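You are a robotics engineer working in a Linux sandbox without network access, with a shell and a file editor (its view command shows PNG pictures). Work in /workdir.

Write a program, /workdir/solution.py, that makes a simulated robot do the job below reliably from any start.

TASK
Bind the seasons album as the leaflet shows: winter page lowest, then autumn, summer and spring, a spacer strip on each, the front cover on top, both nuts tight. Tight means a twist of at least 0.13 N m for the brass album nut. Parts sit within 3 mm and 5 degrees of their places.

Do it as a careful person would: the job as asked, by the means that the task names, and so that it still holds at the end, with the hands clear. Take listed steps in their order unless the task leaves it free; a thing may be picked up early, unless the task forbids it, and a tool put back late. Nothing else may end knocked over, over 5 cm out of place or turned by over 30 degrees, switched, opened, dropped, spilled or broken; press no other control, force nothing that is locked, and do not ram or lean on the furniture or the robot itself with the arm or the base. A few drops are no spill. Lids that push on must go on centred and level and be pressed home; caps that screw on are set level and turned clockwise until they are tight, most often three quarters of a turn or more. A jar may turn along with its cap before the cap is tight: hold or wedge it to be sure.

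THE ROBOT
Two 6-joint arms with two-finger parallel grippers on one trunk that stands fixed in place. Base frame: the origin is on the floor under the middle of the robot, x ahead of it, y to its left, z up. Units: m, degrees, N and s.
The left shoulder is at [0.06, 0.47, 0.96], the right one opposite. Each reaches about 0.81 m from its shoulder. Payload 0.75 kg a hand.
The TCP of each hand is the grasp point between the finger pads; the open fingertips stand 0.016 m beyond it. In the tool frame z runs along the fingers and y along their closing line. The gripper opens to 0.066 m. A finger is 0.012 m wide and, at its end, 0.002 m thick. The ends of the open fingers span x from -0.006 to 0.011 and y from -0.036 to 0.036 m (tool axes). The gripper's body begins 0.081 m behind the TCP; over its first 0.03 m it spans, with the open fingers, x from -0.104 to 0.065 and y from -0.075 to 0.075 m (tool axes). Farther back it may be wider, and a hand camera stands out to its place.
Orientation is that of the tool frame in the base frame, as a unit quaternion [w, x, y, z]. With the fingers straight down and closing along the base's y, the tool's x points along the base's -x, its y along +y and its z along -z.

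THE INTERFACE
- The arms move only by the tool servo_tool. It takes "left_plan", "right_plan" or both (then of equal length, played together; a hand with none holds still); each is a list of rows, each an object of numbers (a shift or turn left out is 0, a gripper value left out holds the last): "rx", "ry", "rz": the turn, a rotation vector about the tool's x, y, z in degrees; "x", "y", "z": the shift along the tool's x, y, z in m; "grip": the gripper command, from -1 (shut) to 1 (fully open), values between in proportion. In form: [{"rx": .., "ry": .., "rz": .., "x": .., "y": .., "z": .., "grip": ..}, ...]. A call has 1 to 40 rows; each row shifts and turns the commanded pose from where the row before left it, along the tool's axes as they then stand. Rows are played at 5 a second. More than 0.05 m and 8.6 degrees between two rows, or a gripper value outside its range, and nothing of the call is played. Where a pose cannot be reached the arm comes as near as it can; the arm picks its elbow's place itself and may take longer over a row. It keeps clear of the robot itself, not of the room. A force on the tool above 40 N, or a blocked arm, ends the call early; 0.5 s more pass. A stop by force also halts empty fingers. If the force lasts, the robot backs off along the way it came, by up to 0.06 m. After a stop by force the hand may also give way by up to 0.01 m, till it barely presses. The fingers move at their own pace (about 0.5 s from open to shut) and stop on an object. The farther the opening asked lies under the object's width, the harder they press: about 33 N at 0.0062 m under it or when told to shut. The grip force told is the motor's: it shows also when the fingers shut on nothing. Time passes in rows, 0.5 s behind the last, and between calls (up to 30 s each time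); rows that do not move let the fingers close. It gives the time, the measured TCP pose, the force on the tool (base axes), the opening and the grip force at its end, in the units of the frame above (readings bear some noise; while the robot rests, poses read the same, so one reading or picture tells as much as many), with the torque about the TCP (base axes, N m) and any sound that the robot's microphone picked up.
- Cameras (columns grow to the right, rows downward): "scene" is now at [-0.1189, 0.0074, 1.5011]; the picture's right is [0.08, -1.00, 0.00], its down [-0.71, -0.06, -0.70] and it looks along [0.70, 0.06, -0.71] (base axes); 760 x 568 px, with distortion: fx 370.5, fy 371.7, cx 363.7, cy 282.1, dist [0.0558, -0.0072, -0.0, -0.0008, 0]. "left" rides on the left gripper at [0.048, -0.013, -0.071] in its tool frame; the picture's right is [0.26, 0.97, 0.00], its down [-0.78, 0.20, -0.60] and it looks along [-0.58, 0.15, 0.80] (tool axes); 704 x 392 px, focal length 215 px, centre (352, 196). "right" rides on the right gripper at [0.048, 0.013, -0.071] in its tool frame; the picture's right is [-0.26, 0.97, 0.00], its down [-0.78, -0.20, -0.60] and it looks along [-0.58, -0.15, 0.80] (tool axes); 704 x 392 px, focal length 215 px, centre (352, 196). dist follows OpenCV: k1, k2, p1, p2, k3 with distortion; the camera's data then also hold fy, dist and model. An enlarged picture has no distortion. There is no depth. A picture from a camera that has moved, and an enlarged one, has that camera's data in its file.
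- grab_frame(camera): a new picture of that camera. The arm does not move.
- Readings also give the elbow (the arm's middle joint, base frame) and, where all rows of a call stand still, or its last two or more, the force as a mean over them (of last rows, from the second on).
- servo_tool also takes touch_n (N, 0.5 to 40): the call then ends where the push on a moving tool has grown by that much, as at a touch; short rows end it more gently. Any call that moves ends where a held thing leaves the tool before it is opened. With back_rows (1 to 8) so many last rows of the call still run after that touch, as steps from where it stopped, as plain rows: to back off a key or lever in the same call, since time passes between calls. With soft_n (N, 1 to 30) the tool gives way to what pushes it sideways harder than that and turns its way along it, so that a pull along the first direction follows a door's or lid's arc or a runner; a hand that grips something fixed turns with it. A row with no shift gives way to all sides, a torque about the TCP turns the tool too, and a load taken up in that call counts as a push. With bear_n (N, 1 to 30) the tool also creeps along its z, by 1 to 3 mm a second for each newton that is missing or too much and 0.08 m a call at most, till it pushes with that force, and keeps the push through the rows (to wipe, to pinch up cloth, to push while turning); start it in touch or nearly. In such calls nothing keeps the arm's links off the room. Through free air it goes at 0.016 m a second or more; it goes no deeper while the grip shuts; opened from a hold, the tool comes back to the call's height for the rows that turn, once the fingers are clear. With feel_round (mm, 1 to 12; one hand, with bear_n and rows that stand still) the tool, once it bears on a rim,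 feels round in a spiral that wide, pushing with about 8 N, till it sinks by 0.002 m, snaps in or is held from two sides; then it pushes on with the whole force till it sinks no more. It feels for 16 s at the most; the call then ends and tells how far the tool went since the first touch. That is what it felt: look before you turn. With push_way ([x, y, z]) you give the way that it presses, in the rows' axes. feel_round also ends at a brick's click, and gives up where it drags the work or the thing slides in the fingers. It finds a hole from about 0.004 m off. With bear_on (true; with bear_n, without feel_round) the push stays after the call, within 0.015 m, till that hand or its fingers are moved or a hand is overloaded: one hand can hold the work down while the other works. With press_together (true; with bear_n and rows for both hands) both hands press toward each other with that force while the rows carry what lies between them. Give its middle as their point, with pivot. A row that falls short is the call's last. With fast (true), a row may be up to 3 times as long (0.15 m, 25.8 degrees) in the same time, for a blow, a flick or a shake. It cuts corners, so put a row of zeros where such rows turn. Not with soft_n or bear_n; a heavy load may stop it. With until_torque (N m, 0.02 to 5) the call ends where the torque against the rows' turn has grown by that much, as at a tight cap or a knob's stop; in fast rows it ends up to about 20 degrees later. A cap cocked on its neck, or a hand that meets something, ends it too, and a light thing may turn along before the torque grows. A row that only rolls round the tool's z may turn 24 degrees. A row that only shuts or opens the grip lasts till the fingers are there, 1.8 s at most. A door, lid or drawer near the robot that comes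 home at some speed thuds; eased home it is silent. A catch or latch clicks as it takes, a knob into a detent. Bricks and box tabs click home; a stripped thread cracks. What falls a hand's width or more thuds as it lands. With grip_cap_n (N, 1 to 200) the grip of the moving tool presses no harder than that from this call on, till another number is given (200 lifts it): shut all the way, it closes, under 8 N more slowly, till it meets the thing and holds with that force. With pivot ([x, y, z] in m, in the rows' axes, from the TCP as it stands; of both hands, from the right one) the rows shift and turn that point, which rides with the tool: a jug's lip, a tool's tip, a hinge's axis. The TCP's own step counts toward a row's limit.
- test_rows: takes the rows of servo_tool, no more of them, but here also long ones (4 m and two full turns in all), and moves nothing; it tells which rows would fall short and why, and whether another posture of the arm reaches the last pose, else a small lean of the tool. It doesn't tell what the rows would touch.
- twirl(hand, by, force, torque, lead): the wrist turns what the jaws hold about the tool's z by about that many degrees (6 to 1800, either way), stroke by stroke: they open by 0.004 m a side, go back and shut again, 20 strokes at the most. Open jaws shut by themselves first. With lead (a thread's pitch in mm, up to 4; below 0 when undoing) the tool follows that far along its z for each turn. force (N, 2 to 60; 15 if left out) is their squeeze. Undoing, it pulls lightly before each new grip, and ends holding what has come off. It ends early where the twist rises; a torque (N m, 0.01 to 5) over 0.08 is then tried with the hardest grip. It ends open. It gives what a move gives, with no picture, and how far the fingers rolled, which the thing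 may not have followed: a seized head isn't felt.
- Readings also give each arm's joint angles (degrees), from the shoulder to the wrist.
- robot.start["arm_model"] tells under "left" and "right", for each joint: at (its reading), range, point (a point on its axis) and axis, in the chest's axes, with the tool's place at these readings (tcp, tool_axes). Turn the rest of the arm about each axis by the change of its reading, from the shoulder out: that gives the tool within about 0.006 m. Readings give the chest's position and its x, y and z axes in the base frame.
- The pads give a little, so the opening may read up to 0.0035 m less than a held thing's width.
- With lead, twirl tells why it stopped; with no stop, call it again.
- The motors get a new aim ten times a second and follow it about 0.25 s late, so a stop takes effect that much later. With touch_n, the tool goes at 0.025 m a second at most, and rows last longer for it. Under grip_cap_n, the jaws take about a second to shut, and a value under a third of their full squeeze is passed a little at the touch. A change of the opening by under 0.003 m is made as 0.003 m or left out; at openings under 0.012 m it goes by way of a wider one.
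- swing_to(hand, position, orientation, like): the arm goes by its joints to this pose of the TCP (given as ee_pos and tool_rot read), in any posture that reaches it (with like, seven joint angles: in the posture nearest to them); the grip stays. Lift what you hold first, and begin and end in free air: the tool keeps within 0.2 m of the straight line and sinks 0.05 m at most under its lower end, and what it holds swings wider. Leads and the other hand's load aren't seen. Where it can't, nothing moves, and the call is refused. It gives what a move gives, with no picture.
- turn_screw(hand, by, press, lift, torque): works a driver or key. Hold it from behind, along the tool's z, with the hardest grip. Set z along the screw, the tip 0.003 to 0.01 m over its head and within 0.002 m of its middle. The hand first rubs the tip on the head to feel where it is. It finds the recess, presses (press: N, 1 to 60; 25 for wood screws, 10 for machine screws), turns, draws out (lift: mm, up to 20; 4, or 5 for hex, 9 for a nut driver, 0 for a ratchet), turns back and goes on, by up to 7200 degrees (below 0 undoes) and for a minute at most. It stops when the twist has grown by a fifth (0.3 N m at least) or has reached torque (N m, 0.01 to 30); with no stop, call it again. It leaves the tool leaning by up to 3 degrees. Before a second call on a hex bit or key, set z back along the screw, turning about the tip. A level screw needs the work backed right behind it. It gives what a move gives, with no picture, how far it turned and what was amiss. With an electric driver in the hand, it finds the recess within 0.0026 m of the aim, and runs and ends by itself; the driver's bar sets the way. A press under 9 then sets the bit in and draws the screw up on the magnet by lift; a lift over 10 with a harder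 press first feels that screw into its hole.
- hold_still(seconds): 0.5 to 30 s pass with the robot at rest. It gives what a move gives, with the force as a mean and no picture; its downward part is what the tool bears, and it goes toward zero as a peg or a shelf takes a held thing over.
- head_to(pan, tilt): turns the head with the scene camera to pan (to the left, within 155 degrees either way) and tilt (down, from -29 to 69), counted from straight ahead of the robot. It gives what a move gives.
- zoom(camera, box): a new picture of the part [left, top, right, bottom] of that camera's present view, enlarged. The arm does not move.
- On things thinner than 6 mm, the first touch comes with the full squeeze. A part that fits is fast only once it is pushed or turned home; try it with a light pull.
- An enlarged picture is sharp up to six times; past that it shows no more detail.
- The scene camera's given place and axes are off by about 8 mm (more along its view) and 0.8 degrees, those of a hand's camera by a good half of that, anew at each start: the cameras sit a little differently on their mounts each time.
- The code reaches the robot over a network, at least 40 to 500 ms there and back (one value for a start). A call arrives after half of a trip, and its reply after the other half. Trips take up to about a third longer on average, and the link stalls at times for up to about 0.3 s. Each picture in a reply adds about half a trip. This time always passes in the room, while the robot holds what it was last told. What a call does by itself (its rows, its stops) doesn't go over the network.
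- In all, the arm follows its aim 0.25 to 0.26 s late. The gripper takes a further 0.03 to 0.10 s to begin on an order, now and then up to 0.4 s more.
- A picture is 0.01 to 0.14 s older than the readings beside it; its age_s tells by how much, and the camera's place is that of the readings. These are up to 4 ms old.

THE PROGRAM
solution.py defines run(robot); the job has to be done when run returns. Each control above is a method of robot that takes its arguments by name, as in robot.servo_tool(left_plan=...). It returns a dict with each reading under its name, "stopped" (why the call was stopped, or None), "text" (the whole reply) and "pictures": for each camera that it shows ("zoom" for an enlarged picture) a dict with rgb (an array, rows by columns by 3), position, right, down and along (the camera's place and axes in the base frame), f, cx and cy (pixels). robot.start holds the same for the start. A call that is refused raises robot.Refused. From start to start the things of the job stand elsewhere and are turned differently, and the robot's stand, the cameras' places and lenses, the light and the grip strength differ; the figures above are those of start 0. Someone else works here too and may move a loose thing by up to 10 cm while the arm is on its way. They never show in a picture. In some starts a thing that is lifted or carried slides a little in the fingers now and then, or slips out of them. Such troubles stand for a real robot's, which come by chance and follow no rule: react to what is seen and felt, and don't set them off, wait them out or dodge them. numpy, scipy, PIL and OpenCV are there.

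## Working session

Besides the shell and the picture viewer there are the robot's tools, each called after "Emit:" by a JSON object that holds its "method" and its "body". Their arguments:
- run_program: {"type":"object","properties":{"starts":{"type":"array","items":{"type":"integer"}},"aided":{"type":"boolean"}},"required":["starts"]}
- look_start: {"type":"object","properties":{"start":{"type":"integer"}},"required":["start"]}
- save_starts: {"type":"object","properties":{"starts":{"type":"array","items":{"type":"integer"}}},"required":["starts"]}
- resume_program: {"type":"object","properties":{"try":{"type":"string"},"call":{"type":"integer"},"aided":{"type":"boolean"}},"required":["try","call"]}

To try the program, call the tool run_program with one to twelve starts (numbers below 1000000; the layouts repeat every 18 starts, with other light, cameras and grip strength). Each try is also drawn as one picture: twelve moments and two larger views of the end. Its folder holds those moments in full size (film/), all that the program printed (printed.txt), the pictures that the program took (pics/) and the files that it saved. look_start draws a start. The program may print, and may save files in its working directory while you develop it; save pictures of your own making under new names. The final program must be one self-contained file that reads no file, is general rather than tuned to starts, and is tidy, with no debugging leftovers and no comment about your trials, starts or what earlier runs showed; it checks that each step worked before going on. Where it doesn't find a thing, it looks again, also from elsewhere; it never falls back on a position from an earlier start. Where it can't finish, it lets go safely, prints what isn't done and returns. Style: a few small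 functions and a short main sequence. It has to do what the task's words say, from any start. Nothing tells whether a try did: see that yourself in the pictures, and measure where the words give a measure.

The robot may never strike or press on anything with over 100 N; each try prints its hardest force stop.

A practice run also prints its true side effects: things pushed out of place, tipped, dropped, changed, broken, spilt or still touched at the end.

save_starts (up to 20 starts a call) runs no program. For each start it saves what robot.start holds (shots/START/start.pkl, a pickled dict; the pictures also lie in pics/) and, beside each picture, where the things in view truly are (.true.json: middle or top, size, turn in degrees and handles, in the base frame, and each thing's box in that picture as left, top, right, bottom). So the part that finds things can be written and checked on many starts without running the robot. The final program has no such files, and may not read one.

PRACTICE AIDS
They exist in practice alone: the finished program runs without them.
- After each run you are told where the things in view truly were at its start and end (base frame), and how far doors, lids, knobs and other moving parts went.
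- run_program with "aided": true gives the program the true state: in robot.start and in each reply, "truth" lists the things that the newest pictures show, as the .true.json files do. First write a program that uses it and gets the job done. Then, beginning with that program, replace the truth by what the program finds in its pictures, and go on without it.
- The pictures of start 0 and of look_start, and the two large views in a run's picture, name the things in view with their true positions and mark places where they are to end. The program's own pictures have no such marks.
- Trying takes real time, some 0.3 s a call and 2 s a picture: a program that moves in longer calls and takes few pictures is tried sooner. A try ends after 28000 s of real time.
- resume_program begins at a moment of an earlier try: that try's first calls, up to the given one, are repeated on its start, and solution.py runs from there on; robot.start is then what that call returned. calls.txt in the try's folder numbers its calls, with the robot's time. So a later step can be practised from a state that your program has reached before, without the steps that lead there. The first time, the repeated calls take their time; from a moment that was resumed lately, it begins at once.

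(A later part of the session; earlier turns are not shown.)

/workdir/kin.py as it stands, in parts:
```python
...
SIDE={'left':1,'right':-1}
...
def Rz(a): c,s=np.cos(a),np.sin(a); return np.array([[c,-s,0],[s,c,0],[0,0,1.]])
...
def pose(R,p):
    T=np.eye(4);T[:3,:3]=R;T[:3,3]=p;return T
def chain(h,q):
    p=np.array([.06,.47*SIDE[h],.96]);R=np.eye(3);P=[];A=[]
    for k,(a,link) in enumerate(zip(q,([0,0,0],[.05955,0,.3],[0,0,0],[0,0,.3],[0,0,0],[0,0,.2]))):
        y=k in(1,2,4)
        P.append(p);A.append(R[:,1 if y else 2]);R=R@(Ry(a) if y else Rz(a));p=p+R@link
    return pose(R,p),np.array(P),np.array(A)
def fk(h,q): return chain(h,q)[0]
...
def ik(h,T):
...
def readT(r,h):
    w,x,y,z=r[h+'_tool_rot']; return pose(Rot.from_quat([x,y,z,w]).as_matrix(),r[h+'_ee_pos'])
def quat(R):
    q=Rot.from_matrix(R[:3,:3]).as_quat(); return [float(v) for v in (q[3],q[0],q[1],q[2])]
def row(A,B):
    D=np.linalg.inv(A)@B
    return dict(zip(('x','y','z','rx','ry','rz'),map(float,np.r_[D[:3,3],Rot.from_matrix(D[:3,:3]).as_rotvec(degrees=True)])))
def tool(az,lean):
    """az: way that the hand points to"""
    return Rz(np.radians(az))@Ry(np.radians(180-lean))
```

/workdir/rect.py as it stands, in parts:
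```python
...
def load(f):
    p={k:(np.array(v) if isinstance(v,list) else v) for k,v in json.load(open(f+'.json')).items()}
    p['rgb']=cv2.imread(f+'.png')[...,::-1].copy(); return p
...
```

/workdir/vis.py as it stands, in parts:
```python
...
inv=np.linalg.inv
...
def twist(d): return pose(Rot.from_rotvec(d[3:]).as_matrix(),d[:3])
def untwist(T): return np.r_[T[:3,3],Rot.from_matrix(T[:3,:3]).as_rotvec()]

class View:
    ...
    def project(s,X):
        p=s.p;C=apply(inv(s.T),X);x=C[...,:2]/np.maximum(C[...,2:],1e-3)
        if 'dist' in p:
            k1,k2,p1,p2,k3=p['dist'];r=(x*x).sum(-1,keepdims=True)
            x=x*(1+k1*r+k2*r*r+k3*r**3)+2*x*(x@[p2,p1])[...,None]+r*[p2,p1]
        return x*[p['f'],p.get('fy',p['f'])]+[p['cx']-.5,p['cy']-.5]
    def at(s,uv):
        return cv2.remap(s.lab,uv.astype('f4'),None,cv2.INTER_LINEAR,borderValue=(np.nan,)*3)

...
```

View /workdir/v/a.png

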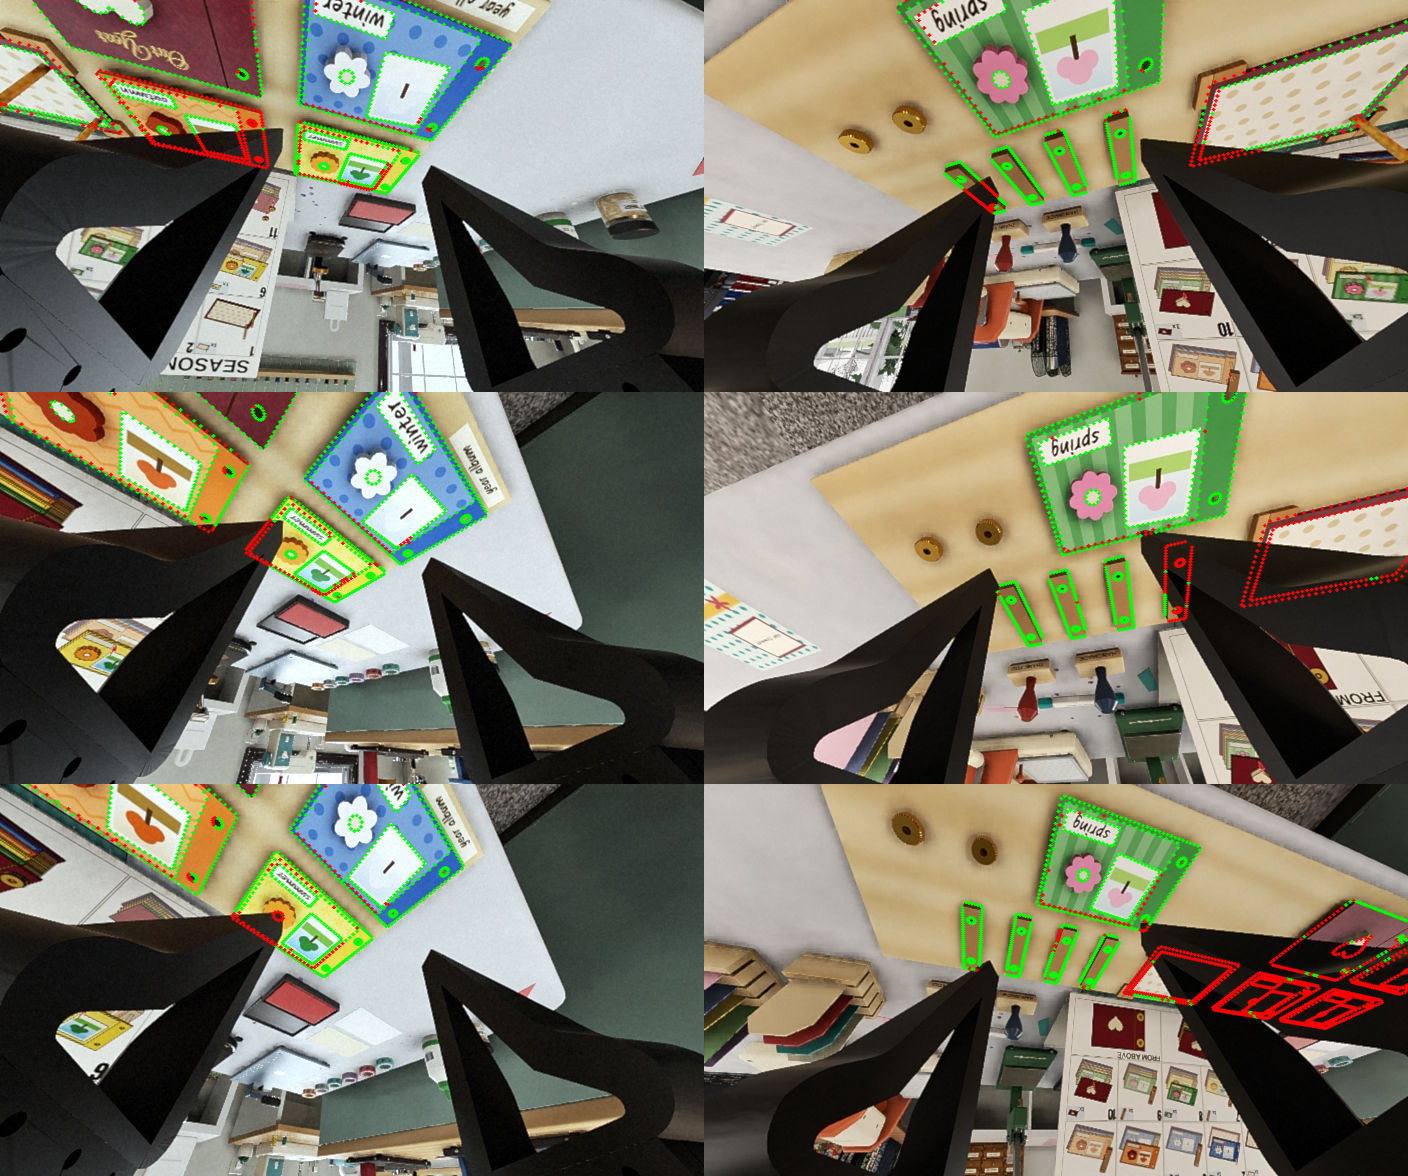

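```bash
cd /workdir; python3 an2.py 8 3 >/dev/null; cat > an3.py <<'EOF'
import pickle,sys
from vis import *
from scipy.optimize import least_squares
np.set_printoptions(precision=2,suppress=True,linewidth=200)
def grav(h,q):
    T,P,A=chain(h,q)
    pts=[((P[1]+P[2])/2,.8,1),((P[2]+P[4])/2,.7,2),(T[:3,3]-.12*T[:3,2]-.01*T[:3,0],.7,5)]
    return np.array([sum(np.cross(c-P[j],[0,0,-9.8*m])@A[j] for c,m,l in pts if l>=j) for j in range(6)])
for s in (1,8,3):
  out=pickle.load(open(f'cal{s}.pkl','rb'))
  for h in SIDE:
    D=[o for o in out if o[0]==h]
    for use in (0,1):
      def res(x,raw=False):
        R=[];prev=None
        for _,u,r,C0,C,ws,cov in D:
            Tr=readT(r,h);q=ik(h,Tr);mount=inv(Tr)@C0
            sg=np.sign(q-prev) if prev is not None else 0*q;prev=q
            Cm=fk(h,q+x[:6]+use*(x[12:18]*grav(h,q)+x[18:24]*sg))@mount@twist(x[6:12])
            R.append(np.r_[(Cm[:3,3]-C[:3,3])*1000,np.degrees(untwist(inv(C)@Cm)[3:])])
        R=np.array(R)
        if raw: return R
        return np.r_[(R/[.4,.4,.4,.12,.12,.12]).ravel(),x[:6]/.05,x[6:9]/.004,x[9:12]/.01,x[12:18]/.02,x[18:]/.003]
      x=least_squares(res,np.zeros(24),loss='soft_l1').x
      R=res(x,True)
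      print(s,h,'off',np.degrees(x[:6]),'mount',x[6:9]*1000,np.degrees(x[9:12]),'rms',np.sqrt(np.median(R**2,0))*1.48,np.abs(R).max(0))
      if use: print('      comp',np.degrees(x[12:18]),'play',np.degrees(x[18:]))
print(grav(h,ik(h,readT(D[0][2],h))))
EOF
python3 an3.py
```

```text
1 left off [-0.69  1.09 -0.71  2.99  0.51 -2.39] mount [-3.65  5.21 -1.14] [ 0.06 -0.01 -0.  ] rms [1.07 0.85 0.64 0.05 0.12 0.06] [1.92 1.59 1.55 0.11 0.14 0.15]
1 left off [-0.75  0.56  1.58  3.07  0.88 -2.42] mount [-2.76  3.95 -0.23] [ 0.21  0.01 -0.02] rms [0.55 0.18 0.35 0.07 0.17 0.11] [0.91 0.74 1.07 0.14 0.23 0.23]
      comp [-0.    0.1  -0.94 -0.37 -0.72  0.01] play [-0.02  0.01 -0.02  0.03  0.01  0.  ]
1 right off [-1.13  1.23 -1.74  1.07  3.22 -5.93] mount [-3.61 -0.65  2.16] [0.32 0.43 0.23] rms [0.37 0.84 0.61 0.06 0.07 0.05] [1.3  3.21 1.27 0.47 0.15 0.14]
1 right off [-1.12  1.52 -0.99  0.98  3.25 -5.87] mount [-3.72 -0.53  1.8 ] [0.42 0.48 0.24] rms [0.27 0.48 0.26 0.04 0.04 0.09] [1.12 2.8  0.99 0.44 0.14 0.22]
      comp [ 0.   -0.04 -0.3   0.06 -0.5  -0.02] play [-0.01  0.01  0.05 -0.02 -0.02 -0.01]
8 left off [ 0.11  0.27 -0.47 -1.03 -0.26  2.47] mount [ 2.84 -3.59  4.77] [-0.    0.1   0.15] rms [0.24 0.35 0.61 0.15 0.08 0.04] [0.73 0.98 1.12 0.22 0.28 0.07]
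8 left off [ 0.12  0.78 -0.99 -1.01 -0.31  2.47] mount [ 2.93 -3.29  4.37] [-0.01  0.11  0.15] rms [0.28 0.18 0.37 0.13 0.12 0.05] [0.92 1.08 0.86 0.23 0.23 0.06]
      comp [-0.   -0.09  0.2   0.25 -0.17 -0.04] play [ 0.    0.03  0.03  0.03 -0.02 -0.  ]
8 right off [ 0.78 -0.28  0.64 -0.13 -2.13  2.89] mount [-4.03  0.73 -4.22] [-0.3   0.19  0.29] rms [0.27 1.11 0.25 0.07 0.07 0.07] [1.07 1.89 0.9  0.32 0.17 0.2 ]
8 right off [ 0.79 -0.46  1.26 -0.2  -2.2   2.93] mount [-4.18  1.07 -4.39] [-0.25  0.16  0.3 ] rms [0.26 0.78 0.32 0.08 0.07 0.07] [1.17 2.18 0.52 0.34 0.24 0.2 ]
      comp [-0.    0.04 -0.21  0.12  0.01  0.  ] play [-0.03 -0.02 -0.05  0.01 -0.01  0.  ]
3 left off [ 0.95 -0.46  0.56 -3.45 -0.95  0.75] mount [-2.07 -0.65  2.07] [0.36 0.14 0.23] rms [0.43 0.54 0.75 0.05 0.11 0.03] [2.26 1.87 1.29 0.27 0.16 0.12]
3 left off [ 1.01 -0.74 -0.48 -3.51 -1.14  0.87] mount [-3.23 -0.44  1.82] [0.28 0.16 0.23] rms [0.3  0.26 0.21 0.06 0.05 0.05] [0.82 1.57 0.59 0.27 0.2  0.1 ]
      comp [-0.    0.02  0.49  0.09 -0.1  -0.01] play [ 0.04  0.02  0.04 -0.02 -0.    0.06]
3 right off [ 0.61  0.85 -0.81 -2.98  1.22  0.38] mount [ 8.97 -4.06  4.4 ] [-0.74 -0.17 -0.2 ] rms [0.37 0.94 0.47 0.05 0.12 0.1 ] [ 8.42 16.9  16.5   3.81  2.3   3.89]
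3 right off [ 0.63  0.7   0.06 -3.06  1.43  0.39] mount [ 8.66 -4.21  4.3 ] [-0.62 -0.11 -0.15] rms [0.18 0.5  0.57 0.1  0.09 0.09] [ 9.11 16.86 17.31  3.91  2.25  3.94]
      comp [ 0.    0.04 -0.41  0.16 -0.27 -0.03] play [ 0.01 -0.02  0.03 -0.   -0.06  0.02]
[0.   5.21 2.61 0.16 0.09 0.  ]
```

```bash
cd /workdir; cat > body.py <<'EOF'
import pickle,time
def run(robot):
    log=[];rng=np.random.default_rng(0)
    T={'left':pose(tool(-40,20),[0.44,0.12,0.87]),'right':pose(tool(30,10),[0.42,-0.15,0.87])}
    u={h:ik(h,T[h]) for h in T};u0=dict(u)
    for h in T:
        r=robot.swing_to(hand=h,position=list(T[h][:3,3]),orientation=quat(T[h]))
    d=np.radians([.33,-.6,.4,.2,.3,.3])
    prof=dict(fast=[-3,-3,1],slow=[-3,-3,-2,-1,0,1],dith=[3,3,-2.5,-2.5,2,-1.7,1.5,-1.3,1.1,-.9,0],buzz=[3,-3,3,-3,2.5,-2.5,2,-2,1.5,-1.5,0],cut=[-3,-3,1.5,1.5,0])
    for name,pr in prof.items():
      for k in range(8):
        plans={};off=rng.uniform(-1,1,6)*np.radians(.3)
        for h in T:
            Q=[u[h]]+[u0[h]+off+d*s for s in pr];P=[fk(h,q) for q in Q]
            plans[h+'_plan']=[row(a,b) for a,b in zip(P,P[1:])];u[h]=Q[-1]
        r=robot.servo_tool(**plans)
        log.append((name,{h:u0[h]+off for h in u},{k:v for k,v in r.items() if k not in('pictures','text')}))
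    pickle.dump(log,open('log.pkl','wb'))
EOF
cat kin.py body.py > solution.py
cat > an1.py <<'EOF'
import pickle,sys,glob
from kin import *
np.set_printoptions(precision=2,suppress=True,linewidth=200)
for f in sorted(glob.glob(sys.argv[1]+'/log.pkl')):
  log=pickle.load(open(f,'rb'))
  for h in SIDE:
    for name in dict.fromkeys(l[0] for l in log):
        E=np.array([u[h]-ik(h,readT(r,h)) for n,u,r in log if n==name])[1:]
        P=np.array([fk(h,u[h])[:3,3]-readT(r,h)[:3,3] for n,u,r in log if n==name])[1:]
        print(f[5:15],h[0],name,np.degrees(E.mean(0)),np.degrees(E.std(0)),P.std(0)*1000)
EOF
```

```text
(no output)
```

Emit:
{"method": "run_program", "body": {"starts": [1,12]}}

```text
start 1: the program ran to its end; ended at 90 s after 42 calls; force stops 0; side effects: none; picture: runs/007_start1/film.png
truly, at the start (base frame, m): winter page middle [0.394, 0.335, 0.763], turned -90.0 degrees; spacer strip middle [0.506, -0.135, 0.753], turned -90.0 degrees; autumn page middle [0.506, 0.17, 0.763], turned -90.0 degrees; spacer strip middle [0.506, -0.19, 0.753], turned -90.0 degrees; summer page middle [0.506, 0.335, 0.763], turned -90.0 degrees; spacer strip middle [0.506, -0.245, 0.753], turned -90.0 degrees; spring page middle [0.394, -0.17, 0.763], turned -90.0 degrees; spacer strip middle [0.506, -0.3, 0.753], turned -90.0 degrees; album front cover middle [0.394, 0.17, 0.764], turned -90.0 degrees; brass album nut middle [0.404, -0.29, 0.754], turned -90.0 degrees; brass album nut middle [0.404, -0.35, 0.754], turned -90.0 degrees; ink pad middle [0.67, 0.42, 0.748], turned -90.0 degrees; album board middle [0.446, 0.0, 0.748], turned -90.0 degrees; album back cover middle [0.506, 0.0, 0.782], turned -90.0 degrees; note card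 middle [0.617, 0.57, 0.741], turned -90.0 degrees; album leaflet middle [0.674, 0.06, 0.876], turned -90.0 degrees
truly, at the end (base frame, m): winter page middle [0.394, 0.335, 0.763], turned -90.0 degrees; spacer strip middle [0.506, -0.135, 0.753], turned -90.0 degrees; autumn page middle [0.506, 0.17, 0.763], turned -90.0 degrees; spacer strip middle [0.506, -0.19, 0.753], turned -90.0 degrees; summer page middle [0.506, 0.335, 0.763], turned -90.0 degrees; spacer strip middle [0.506, -0.245, 0.753], turned -90.0 degrees; spring page middle [0.394, -0.17, 0.763], turned -90.0 degrees; spacer strip middle [0.506, -0.3, 0.753], turned -90.0 degrees; album front cover middle [0.394, 0.17, 0.764], turned -90.0 degrees; brass album nut middle [0.404, -0.29, 0.754], turned -90.0 degrees; brass album nut middle [0.404, -0.35, 0.754], turned -90.0 degrees; album board middle [0.446, 0.0, 0.748], turned -90.0 degrees; album back cover middle [0.506, 0.0, 0.782], turned -90.0 degrees; word stamp middle [0.62, -0.23, 0.777], turned -90.0 degrees; album leaflet middle [0.674, 0.06, 0.876], turned -90.0 degrees; craft mat middle [0.67, 0.02, 0.741], turned -90.0 degrees

start 12: the program ran to its end; ended at 97 s after 42 calls; force stops 0; side effects: none; picture: runs/007_start12/film.png
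truly, at the start (base frame, m): winter page middle [0.394, 0.385, 0.763], turned -90.0 degrees; spacer strip middle [0.506, -0.085, 0.753], turned -90.0 degrees; autumn page middle [0.506, 0.22, 0.763], turned -90.0 degrees; spacer strip middle [0.506, -0.14, 0.753], turned -90.0 degrees; summer page middle [0.506, 0.385, 0.763], turned -90.0 degrees; spacer strip middle [0.506, -0.195, 0.753], turned -90.0 degrees; spring page middle [0.394, -0.12, 0.763], turned -90.0 degrees; spacer strip middle [0.506, -0.25, 0.753], turned -90.0 degrees; album front cover middle [0.394, 0.22, 0.764], turned -90.0 degrees; brass album nut middle [0.406, -0.229, 0.754], turned -26.0 degrees; brass album nut middle [0.404, -0.3, 0.754], turned -90.0 degrees; album board middle [0.446, 0.05, 0.748], turned -90.0 degrees; album back cover middle [0.506, 0.05, 0.782], turned -90.0 degrees; album leaflet middle [0.674, 0.11, 0.876], turned -90.0 degrees; word stamp middle [0.62, -0.18, 0.777], turned -90.0 degrees; craft mat middle [0.67, 0.07, 0.741], turned -90.0 degrees
truly, at the end (base frame, m): winter page middle [0.394, 0.385, 0.763], turned -90.0 degrees; spacer strip middle [0.506, -0.085, 0.753], turned -90.0 degrees; autumn page middle [0.506, 0.22, 0.763], turned -90.0 degrees; spacer strip middle [0.506, -0.14, 0.753], turned -90.0 degrees; summer page middle [0.506, 0.385, 0.763], turned -90.0 degrees; spacer strip middle [0.506, -0.195, 0.753], turned -90.0 degrees; spring page middle [0.394, -0.12, 0.763], turned -90.0 degrees; spacer strip middle [0.506, -0.25, 0.753], turned -90.0 degrees; album front cover middle [0.394, 0.22, 0.764], turned -90.0 degrees; brass album nut middle [0.406, -0.229, 0.754], turned -26.0 degrees; brass album nut middle [0.404, -0.3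, 0.754], turned -90.0 degrees; album board middle [0.446, 0.05, 0.748], turned -90.0 degrees; album back cover middle [0.506, 0.05, 0.782], turned -90.0 degrees; word stamp middle [0.62, -0.18, 0.777], turned -90.0 degrees; album leaflet middle [0.674, 0.11, 0.876], turned -90.0 degrees; word stamp middle [0.62, -0.28, 0.777], turned -90.0 degrees
```

```bash
cd /workdir; python3 an1.py 'runs/007*'
```

```text
007_start1 l fast [-0.22 -1.27 -0.48 -0.02 -0.18 -0.16] [0.1  0.1  0.17 0.24 0.17 0.31] [0.28 0.66 0.29]
007_start1 l slow [-0.17 -1.25 -0.46  0.07 -0.32 -0.42] [0.07 0.05 0.05 0.19 0.09 0.18] [0.13 0.58 0.29]
007_start1 l dith [-0.02 -1.34 -0.56  0.15  0.08 -0.3 ] [0.07 0.14 0.17 0.12 0.2  0.19] [0.44 0.35 0.59]
007_start1 l buzz [-0.   -1.01 -0.72  0.21  0.01 -0.21] [0.04 0.06 0.08 0.18 0.15 0.27] [0.58 0.76 0.55]
007_start1 l cut [-0.31 -0.94 -0.69 -0.18 -0.18 -0.15] [0.07 0.08 0.12 0.13 0.1  0.11] [0.58 0.37 0.53]
007_start1 r fast [-0.08 -1.21 -0.49 -0.04 -0.29 -0.13] [0.08 0.09 0.18 0.19 0.23 0.18] [0.52 0.44 0.54]
007_start1 r slow [-0.02 -1.18 -0.63 -0.13 -0.15  0.05] [0.04 0.09 0.09 0.15 0.05 0.18] [0.24 0.36 0.3 ]
007_start1 r dith [ 0.05 -1.3  -0.67  0.1   0.13 -0.14] [0.06 0.05 0.11 0.05 0.18 0.15] [0.55 0.77 0.32]
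007_start1 r buzz [ 0.04 -1.2  -0.53  0.14  0.17  0.18] [0.03 0.09 0.11 0.15 0.09 0.09] [0.89 0.48 0.67]
007_start1 r cut [-0.19 -1.02 -0.77 -0.05 -0.06  0.02] [0.06 0.09 0.09 0.13 0.11 0.11] [0.36 0.51 0.42]
007_start1 l fast [ 0.13 -1.27 -0.56 -0.24 -0.13  0.24] [0.11 0.12 0.21 0.1  0.2  0.17] [0.49 1.04 0.41]
007_start1 l slow [-0.02 -1.23 -0.57  0.06 -0.24 -0.16] [0.05 0.1  0.12 0.15 0.17 0.19] [0.48 0.34 0.52]
007_start1 l dith [ 0.08 -1.37 -0.6   0.15 -0.06 -0.27] [0.07 0.16 0.27 0.26 0.24 0.18] [0.72 0.99 0.57]
007_start1 l buzz [-0.02 -1.02 -0.62  0.14 -0.04 -0.05] [0.1  0.13 0.21 0.12 0.15 0.18] [1.09 0.83 0.83]
007_start1 l cut [-0.27 -0.99 -0.74  0.02 -0.22 -0.36] [0.11 0.09 0.24 0.16 0.21 0.25] [0.88 0.95 0.74]
007_start1 r fast [-0.14 -1.3  -0.53  0.07 -0.04 -0.12] [0.11 0.13 0.23 0.17 0.11 0.26] [0.38 1.03 0.55]
007_start1 r slow [-0.06 -1.31 -0.36  0.02 -0.32 -0.08] [0.14 0.11 0.2  0.21 0.17 0.26] [0.56 0.55 0.2 ]
007_start1 r dith [ 0.11 -1.35 -0.51  0.06  0.01  0.01] [0.04 0.05 0.06 0.03 0.09 0.07] [0.43 0.41 0.37]
007_start1 r buzz [ 0.07 -1.12 -0.57  0.13  0.21  0.17] [0.07 0.11 0.16 0.05 0.13 0.06] [0.5  1.1  0.88]
007_start1 r cut [-0.21 -1.04 -0.65 -0.05 -0.07 -0.04] [0.14 0.1  0.2  0.13 0.16 0.23] [0.84 0.92 0.22]
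```

```bash
cd /workdir; cat > an4.py <<'EOF'
import pickle,json
from vis import *
np.set_printoptions(precision=0,suppress=True,linewidth=220)
for i in range(18):
    s=pickle.load(open(f'shots/{i}/start.pkl','rb'));p=dict(s['pictures']['scene'])
    tr=json.load(open(f'shots/{i}/pics/000_scene.true.json'))['things']
    v=View(p)
    b=[t for t in tr if t['name']=='album board'][0]['centre']
    g=np.stack(np.meshgrid(np.arange(b[0]-.15,b[0]+.2,.004),np.arange(b[1]-.55,b[1]+.55,.004),[.75]),-1)[:,:,0]
    R=cv2.remap(p['rgb'],v.project(g).astype('f4'),None,1).reshape(-1,3).astype('f4')
    wh=np.percentile(R,90,axis=0)
    p['rgb']=np.clip(p['rgb']/wh*215,0,255);v=View(p)
    o=[]
    for n,d in (('winter',[-.056,0]),('autumn',[-.056,0]),('summer',[-.056,0]),('spring',[-.056,0]),('front',[.045,0]),('strip',[0,0]),('nut',[0,0]),('board',[0,-.06])):
        t=[t for t in tr if n in t['name']][-1]
        X=np.array(t['centre'])+Rz(np.radians(t['yaw']))@[*d,0]
        o.append(v.at(v.project(X)[None,None])[0,0])
    print(i,wh,*o)
s=pickle.load(open(f'shots/6/start.pkl','rb'));v=View(s['pictures']['scene'])
cv2.imwrite('v/a.png',cv2.resize(v.p['rgb'][...,::-1],None,fx=2,fy=2,interpolation=cv2.INTER_CUBIC))
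EOF
python3 an4.py; cat runs/002_start2/pics/004_zoom.json
```

```text
0 [224. 227. 228.] [85. -1. -1.] [71. -0. 23.] [87. -1. -1.] [64.  1. 27.] [38. 21. 16.] [63.  2. 28.] [64.  2. 29.] [78. -2. 21.]
1 [213. 213. 210.] [82.  0. -3.] [72.  6. 34.] [83. -3. 11.] [ 57. -31.  30.] [26. 28. 12.] [54.  8. 30.] [63.  1. 24.] [79. -1. 21.]
2 [191. 190. 190.] [ 46.  10. -45.] [66. 21. 52.] [ 86. -10.  62.] [ 52. -39.  32.] [24. 30. 10.] [43. 10. 26.] [21.  9. 27.] [79. -1. 19.]
3 [210. 208. 205.] [ 56.   3. -25.] [65. 22. 51.] [82. -7. 48.] [ 53. -40.  32.] [23. 29. 10.] [48.  9. 29.] [20.  5. 21.] [78. -1. 23.]
4 [225. 216. 217.] [ 47.   9. -44.] [66. 23. 54.] [ 85. -10.  64.] [ 56. -39.  33.] [24. 29. 10.] [57.  9. 30.] [33. 10. 34.] [79. -1. 21.]
5 [217. 216. 218.] [ 47.   9. -47.] [66. 21. 55.] [ 85. -12.  65.] [ 57. -41.  32.] [28. 30.  9.] [55.  8. 30.] [20.  9. 25.] [82. -2. 17.]
6 [251. 251. 246.] [81. -1.  1.] [77.  1. 25.] [83. -2. 11.] [64. -7. 27.] [28. 34. 13.] [68.  1. 25.] [75. -1. 21.] [80. -1. 20.]
7 [214. 205. 195.] [ 48.  11. -47.] [67. 22. 52.] [ 86. -10.  63.] [ 50. -37.  33.] [25. 31. 12.] [48. 12. 31.] [27. 11. 32.] [79. -0. 21.]
8 [229. 234. 233.] [ 65.  -1. -20.] [71.  9. 40.] [84. -8. 32.] [ 48. -29.  31.] [28. 31. 14.] [38.  9. 27.] [46.  7. 30.] [74. -1. 20.]
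9 [219. 218. 218.] [ 47.   9. -45.] [65. 23. 54.] [85. -9. 63.] [ 53. -38.  32.] [28. 30. 10.] [43.  9. 27.] [28.  9. 30.] [81. -0. 19.]
10 [226. 216. 205.] [ 49.  10. -48.] [64. 24. 55.] [ 85. -11.  65.] [ 57. -35.  30.] [30. 34. 14.] [61.  6. 28.] [63.  2. 24.] [82. -1. 19.]
11 [224. 222. 223.] [ 50.   8. -43.] [67. 22. 49.] [ 87. -10.  58.] [ 44. -31.  26.] [25. 29.  9.] [53.  6. 25.] [48.  4. 22.] [72.  0. 23.]
12 [208. 205. 205.] [ 60.   2. -26.] [71. 13. 38.] [86. -8. 44.] [ 49. -18.  25.] [23. 27.  9.] [42.  7. 23.] [52.  6. 24.] [76. -1. 18.]
13 [235. 229. 224.] [ 56.   2. -35.] [69. 15. 48.] [ 86. -10.  53.] [ 56. -36.  30.] [32. 32. 11.] [56.  7. 30.] [34.  8. 30.] [78. -1. 17.]
14 [247. 238. 231.] [ 57.  -1. -30.] [68. 14. 53.] [ 84. -10.  46.] [ 60. -40.  34.] [34. 34. 14.] [58.  7. 31.] [31.  9. 34.] [82. -1. 16.]
15 [207. 193. 186.] [84. -0. -1.] [77. -1. 22.] [84. -0. -1.] [74. -0. 24.] [29. 31. 13.] [69.  1. 29.] [73.  0. 28.] [80. -1. 20.]
16 [211. 211. 213.] [ 63.   1. -20.] [63. 18. 44.] [82. -6. 36.] [ 48. -35.  29.] [25. 28. 10.] [51.  9. 27.] [69.  1. 25.] [72.  1. 24.]
17 [233. 235. 239.] [84. -1. -0.] [80.  2. 19.] [85. -1.  1.] [ 53. -30.  28.] [28. 30. 10.] [53.  9. 28.] [68.  1. 18.] [75. -0. 19.]
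{"position": [-0.1319, -0.0031, 1.4838], "right": [-0.0408, -0.9992, 0.0], "down": [-0.8416, 0.0344, -0.539], "along": [0.5386, -0.022, -0.8423], "f": 1473.6, "cx": 318.2, "cy": 836.4, "age_s": 0.035}
```

View /workdir/runs/002_start2/pics/003_scene.png

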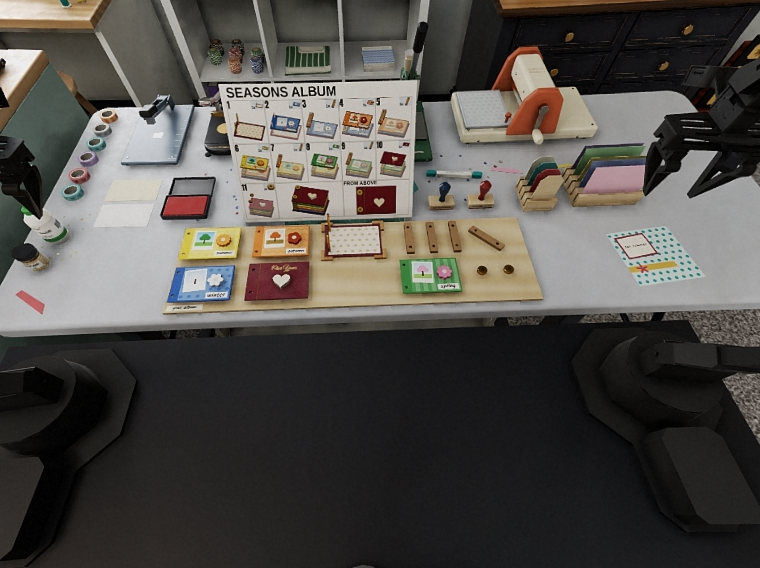

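```bash
cd /workdir && ls && cat kin.py && cat vis.py
```

```text
an1.py
an2.py
an3.py
an4.py
body.py
cal1.pkl
cal3.pkl
cal8.pkl
kin.py
mont.py
pics
rect.py
runs
shots
solution.py
start0
v
vis.py
import numpy as np
from scipy.spatial.transform import Rotation as Rot
SIDE={'left':1,'right':-1}
UP=np.hypot(.05955,.3); OFF=np.arctan2(.05955,.3)
def Rz(a): c,s=np.cos(a),np.sin(a); return np.array([[c,-s,0],[s,c,0],[0,0,1.]])
def Ry(a): c,s=np.cos(a),np.sin(a); return np.array([[c,0,s],[0,1.,0],[-s,0,c]])
def pose(R,p):
    T=np.eye(4);T[:3,:3]=R;T[:3,3]=p;return T
def chain(h,q):
    p=np.array([.06,.47*SIDE[h],.96]);R=np.eye(3);P=[];A=[]
    for k,(a,link) in enumerate(zip(q,([0,0,0],[.05955,0,.3],[0,0,0],[0,0,.3],[0,0,0],[0,0,.2]))):
        y=k in(1,2,4)
        P.append(p);A.append(R[:,1 if y else 2]);R=R@(Ry(a) if y else Rz(a));p=p+R@link
    return pose(R,p),np.array(P),np.array(A)
def fk(h,q): return chain(h,q)[0]
def jac(h,q):
    T,P,A=chain(h,q); return np.r_[np.cross(A,T[:3,3]-P).T,A.T]
def ik(h,T):
    w=T[:3,3]-.2*T[:3,2]-[.06,.47*SIDE[h],.96]
    a=np.arctan2(w[1],w[0]);r=np.linalg.norm(w)
    cb=(r*r-UP*UP-.09)/(2*UP*.3)
    if cb>1: return None
    b=np.arccos(cb)
    q2=np.arctan2(np.hypot(w[0],w[1]),w[2])-np.arctan2(.3*np.sin(b),UP+.3*np.cos(b))-OFF
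    M=(Rz(a)@Ry(q2+b+OFF)).T@T[:3,:3]
    return np.array([a,q2,b+OFF,np.arctan2(M[1,2],M[0,2]),np.arccos(np.clip(M[2,2],-1,1)),np.arctan2(M[2,1],-M[2,0])])
def readq(r,h):
    j=np.radians(r[h+'_joint angles'])[[0,1,3,4,5,6]]; s=-SIDE[h]
    return j*[s,1,1,s,1,s]
def readT(r,h):
    w,x,y,z=r[h+'_tool_rot']; return pose(Rot.from_quat([x,y,z,w]).as_matrix(),r[h+'_ee_pos'])
def quat(R):
    q=Rot.from_matrix(R[:3,:3]).as_quat(); return [float(v) for v in (q[3],q[0],q[1],q[2])]
def row(A,B):
    D=np.linalg.inv(A)@B
    return dict(zip(('x','y','z','rx','ry','rz'),map(float,np.r_[D[:3,3],Rot.from_matrix(D[:3,:3]).as_rotvec(degrees=True)])))
def tool(az,lean):
    """az: way that the hand points to"""
    return Rz(np.radians(az))@Ry(np.radians(180-lean))
import numpy as np, cv2
from scipy.spatial.transform import Rotation as Rot
from kin import *
inv=np.linalg.inv
def apply(T,X): return X@T[:3,:3].T+T[:3,3]
def unit(v): return v/(np.linalg.norm(v,axis=-1,keepdims=True)+1e-12)
def twist(d): return pose(Rot.from_rotvec(d[3:]).as_matrix(),d[:3])
def untwist(T): return np.r_[T[:3,3],Rot.from_matrix(T[:3,:3]).as_rotvec()]

class View:
    def __init__(s,p):
        s.p=p
        u,_,v=np.linalg.svd(np.c_[p['right'],p['down'],p['along']])
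        s.T=pose(u@v,p['position']); s.f=p['f']
        s.lab=cv2.cvtColor(cv2.GaussianBlur(p['rgb'].astype('f4')/255,(0,0),.8),cv2.COLOR_RGB2Lab)
    def project(s,X):
        p=s.p;C=apply(inv(s.T),X);x=C[...,:2]/np.maximum(C[...,2:],1e-3)
        if 'dist' in p:
            k1,k2,p1,p2,k3=p['dist'];r=(x*x).sum(-1,keepdims=True)
            x=x*(1+k1*r+k2*r*r+k3*r**3)+2*x*(x@[p2,p1])[...,None]+r*[p2,p1]
        return x*[p['f'],p.get('fy',p['f'])]+[p['cx']-.5,p['cy']-.5]
    def at(s,uv):
        return cv2.remap(s.lab,uv.astype('f4'),None,cv2.INTER_LINEAR,borderValue=(np.nan,)*3)

def loop(corners,z,paint,step=4,out=False,low=None):
    """edge samples (point, tangent, way to paint, paint) round an anticlockwise polygon, mm"""
    E=[]
    c=np.array(corners,float)
    for a,b in zip(c,np.roll(c,-1,0)):
        n=max(1,round(np.linalg.norm(b-a)/step));t=unit(b-a);i=np.array([-t[1],t[0]])*(-1 if out else 1)
        E+=[[*(a+(b-a)*(k+.5)/n),z,*t,0,*i,0,paint,low or 0] for k in range(n)]
    return E
def box(x,y,w,h,turn=0):
    return (np.array([[-w,-h,0],[w,-h,0],[w,h,0],[-w,h,0]])/2@Rz(np.radians(turn)).T)[:,:2]+[x,y]
def ring(x,y,r,n=14):
    a=np.arange(n)*2*np.pi/n; return np.c_[np.cos(a),np.sin(a)]*r/np.cos(np.pi/n)+[x,y]
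def holes(x,z=0,r=3.6): return loop(ring(x,30,r),z,0,out=True)+loop(ring(x,-30,r),z,0,out=True)
def model(E):
    E=np.array(E,float);E[:,[0,1,2,10]]/=1000;return E
def page(turn):
    return model(loop(box(0,0,130,90),0,0,low=3)+holes(-56)+loop(box(8.6,0,106,84.6),0,0,6,out=True)+loop(box(35.3,-31.6,46,14),0,1)
      +loop(box(-16.2,8.5,47,56.2,turn),0,1)+loop(ring(31,2,5,10),9,1))
HEART=[(10,-25.6),(14,-18.5),(26.5,-7.5),(29.2,-1),(26.5,6),(19.5,8.4),(12.5,5.5),(10,1),(7.5,5.5),(.5,8.4),(-6.5,6),(-9.2,-1),(-6.5,-7.5),(6,-18.5)]
MODELS=dict(winter=page(5),autumn=page(2),summer=page(-1),spring=page(-4),
  cover=model(loop(box(0,0,136,96),0,0,low=4)+holes(-56)+loop(HEART,10,1)),
  strip=model(loop(box(0,0,18,90),0,0,3,low=9)+holes(0)),
  back=model(loop(box(0,0,121.5,82),0,1)+loop(box(0,0,136,96),0,0,6)))

def outline(view,E,T):
    """points, image normals toward the paint"""
    E=E.copy();eye=apply(inv(T),view.T[:3,3])
    E[:,2]-=E[:,10]*(((eye-E[:,:3])*E[:,6:9]).sum(1)<0)
    uv=view.project(apply(T,E[:,:3]))
    t=unit(view.project(apply(T,E[:,:3]+1e-4*E[:,3:6]))-uv);n=t[:,::-1]*[1,-1]
    n*=np.sign(((view.project(apply(T,E[:,:3]+1e-4*E[:,6:9]))-uv)*n).sum(1))[:,None]
    return E,uv,n
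SC=np.array([.7,1,1],'f4')
def peaks(view,E,uv,n,reach,K=4):
    s=np.arange(-reach-4,reach+5)
    I=view.at(uv[:,None]+s[:,None]*n[:,None])*SC
    g=np.nan_to_num(np.linalg.norm(I[:,2:]-I[:,:-2],axis=2))
    a,b,c=g[:,2:-4],g[:,3:-3],g[:,4:-2]
    top=(b>a)&(b>=c)
    off=s[4:-4]+.5*(a-c)/np.minimum(a-2*b+c,-1e-6)
    w=top*b*b/(b*b+16)
    inner=I[:,7:-1]
    for k in np.unique(E[:,9]):
        m=(E[:,9]==k)&np.isfinite(inner[:,reach,0])
        if m.any():
            d=(inner[m]-np.median(inner[m,reach],0))*[.6,1,1]
            w[m]*=np.nan_to_num(1/(1+(d*d).sum(2)/200))
    i=np.argsort(-w*np.exp(-.5*(s[4:-4]/reach)**2),1)[:,:K]
    return np.take_along_axis(off,i,1),np.take_along_axis(w,i,1)
def fit(view,M,T,reach=8,sd=(.02,.02,.02,.1,.1,.1)):
    T0=T;P=np.diag(1/np.square(sd))
    for reach in (reach,max(4,reach//2),3):
        E,uv,n=outline(view,M,T)
        off,w=peaks(view,E,uv,n,reach)
        J=np.stack([((view.project(apply(T@twist(1e-5*e),E[:,:3]))-uv)*n).sum(1)/1e-5 for e in np.eye(6)],1)
        d=np.zeros(6);d0=untwist(inv(T0)@T)
        for sg in np.geomspace(reach*.6,max(.7,reach*.2),8):
            p=w*np.exp(-.5*((off-(J@d)[:,None])/sg)**2)
            m=p.sum(1);y=(p*off).sum(1)/(m+1e-9);W=m/(m+.15)
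            H=J.T@(J*W[:,None])/max(sg,1)**2
            d=np.linalg.solve(H+P,J.T@(W*y)/max(sg,1)**2-P@d0)
        T=T@twist(d)
    return T,np.minimum(p.max(1),1),inv(H+P)
def draw(view,M,T,im=None,k=2,w=None):
    if im is None: im=cv2.resize(view.p['rgb'][...,::-1],None,fx=k,fy=k,interpolation=cv2.INTER_CUBIC)
    E,uv,n=outline(view,M,T)
    for i,(u,v) in enumerate((uv+.5)*k-.5):
        if abs(u)+abs(v)<1e4: cv2.circle(im,(int(u*16),int(v*16)),20,(0,255,0) if w is None or w[i]>.2 else (0,0,255),-1,cv2.LINE_AA,4)
    return im
```

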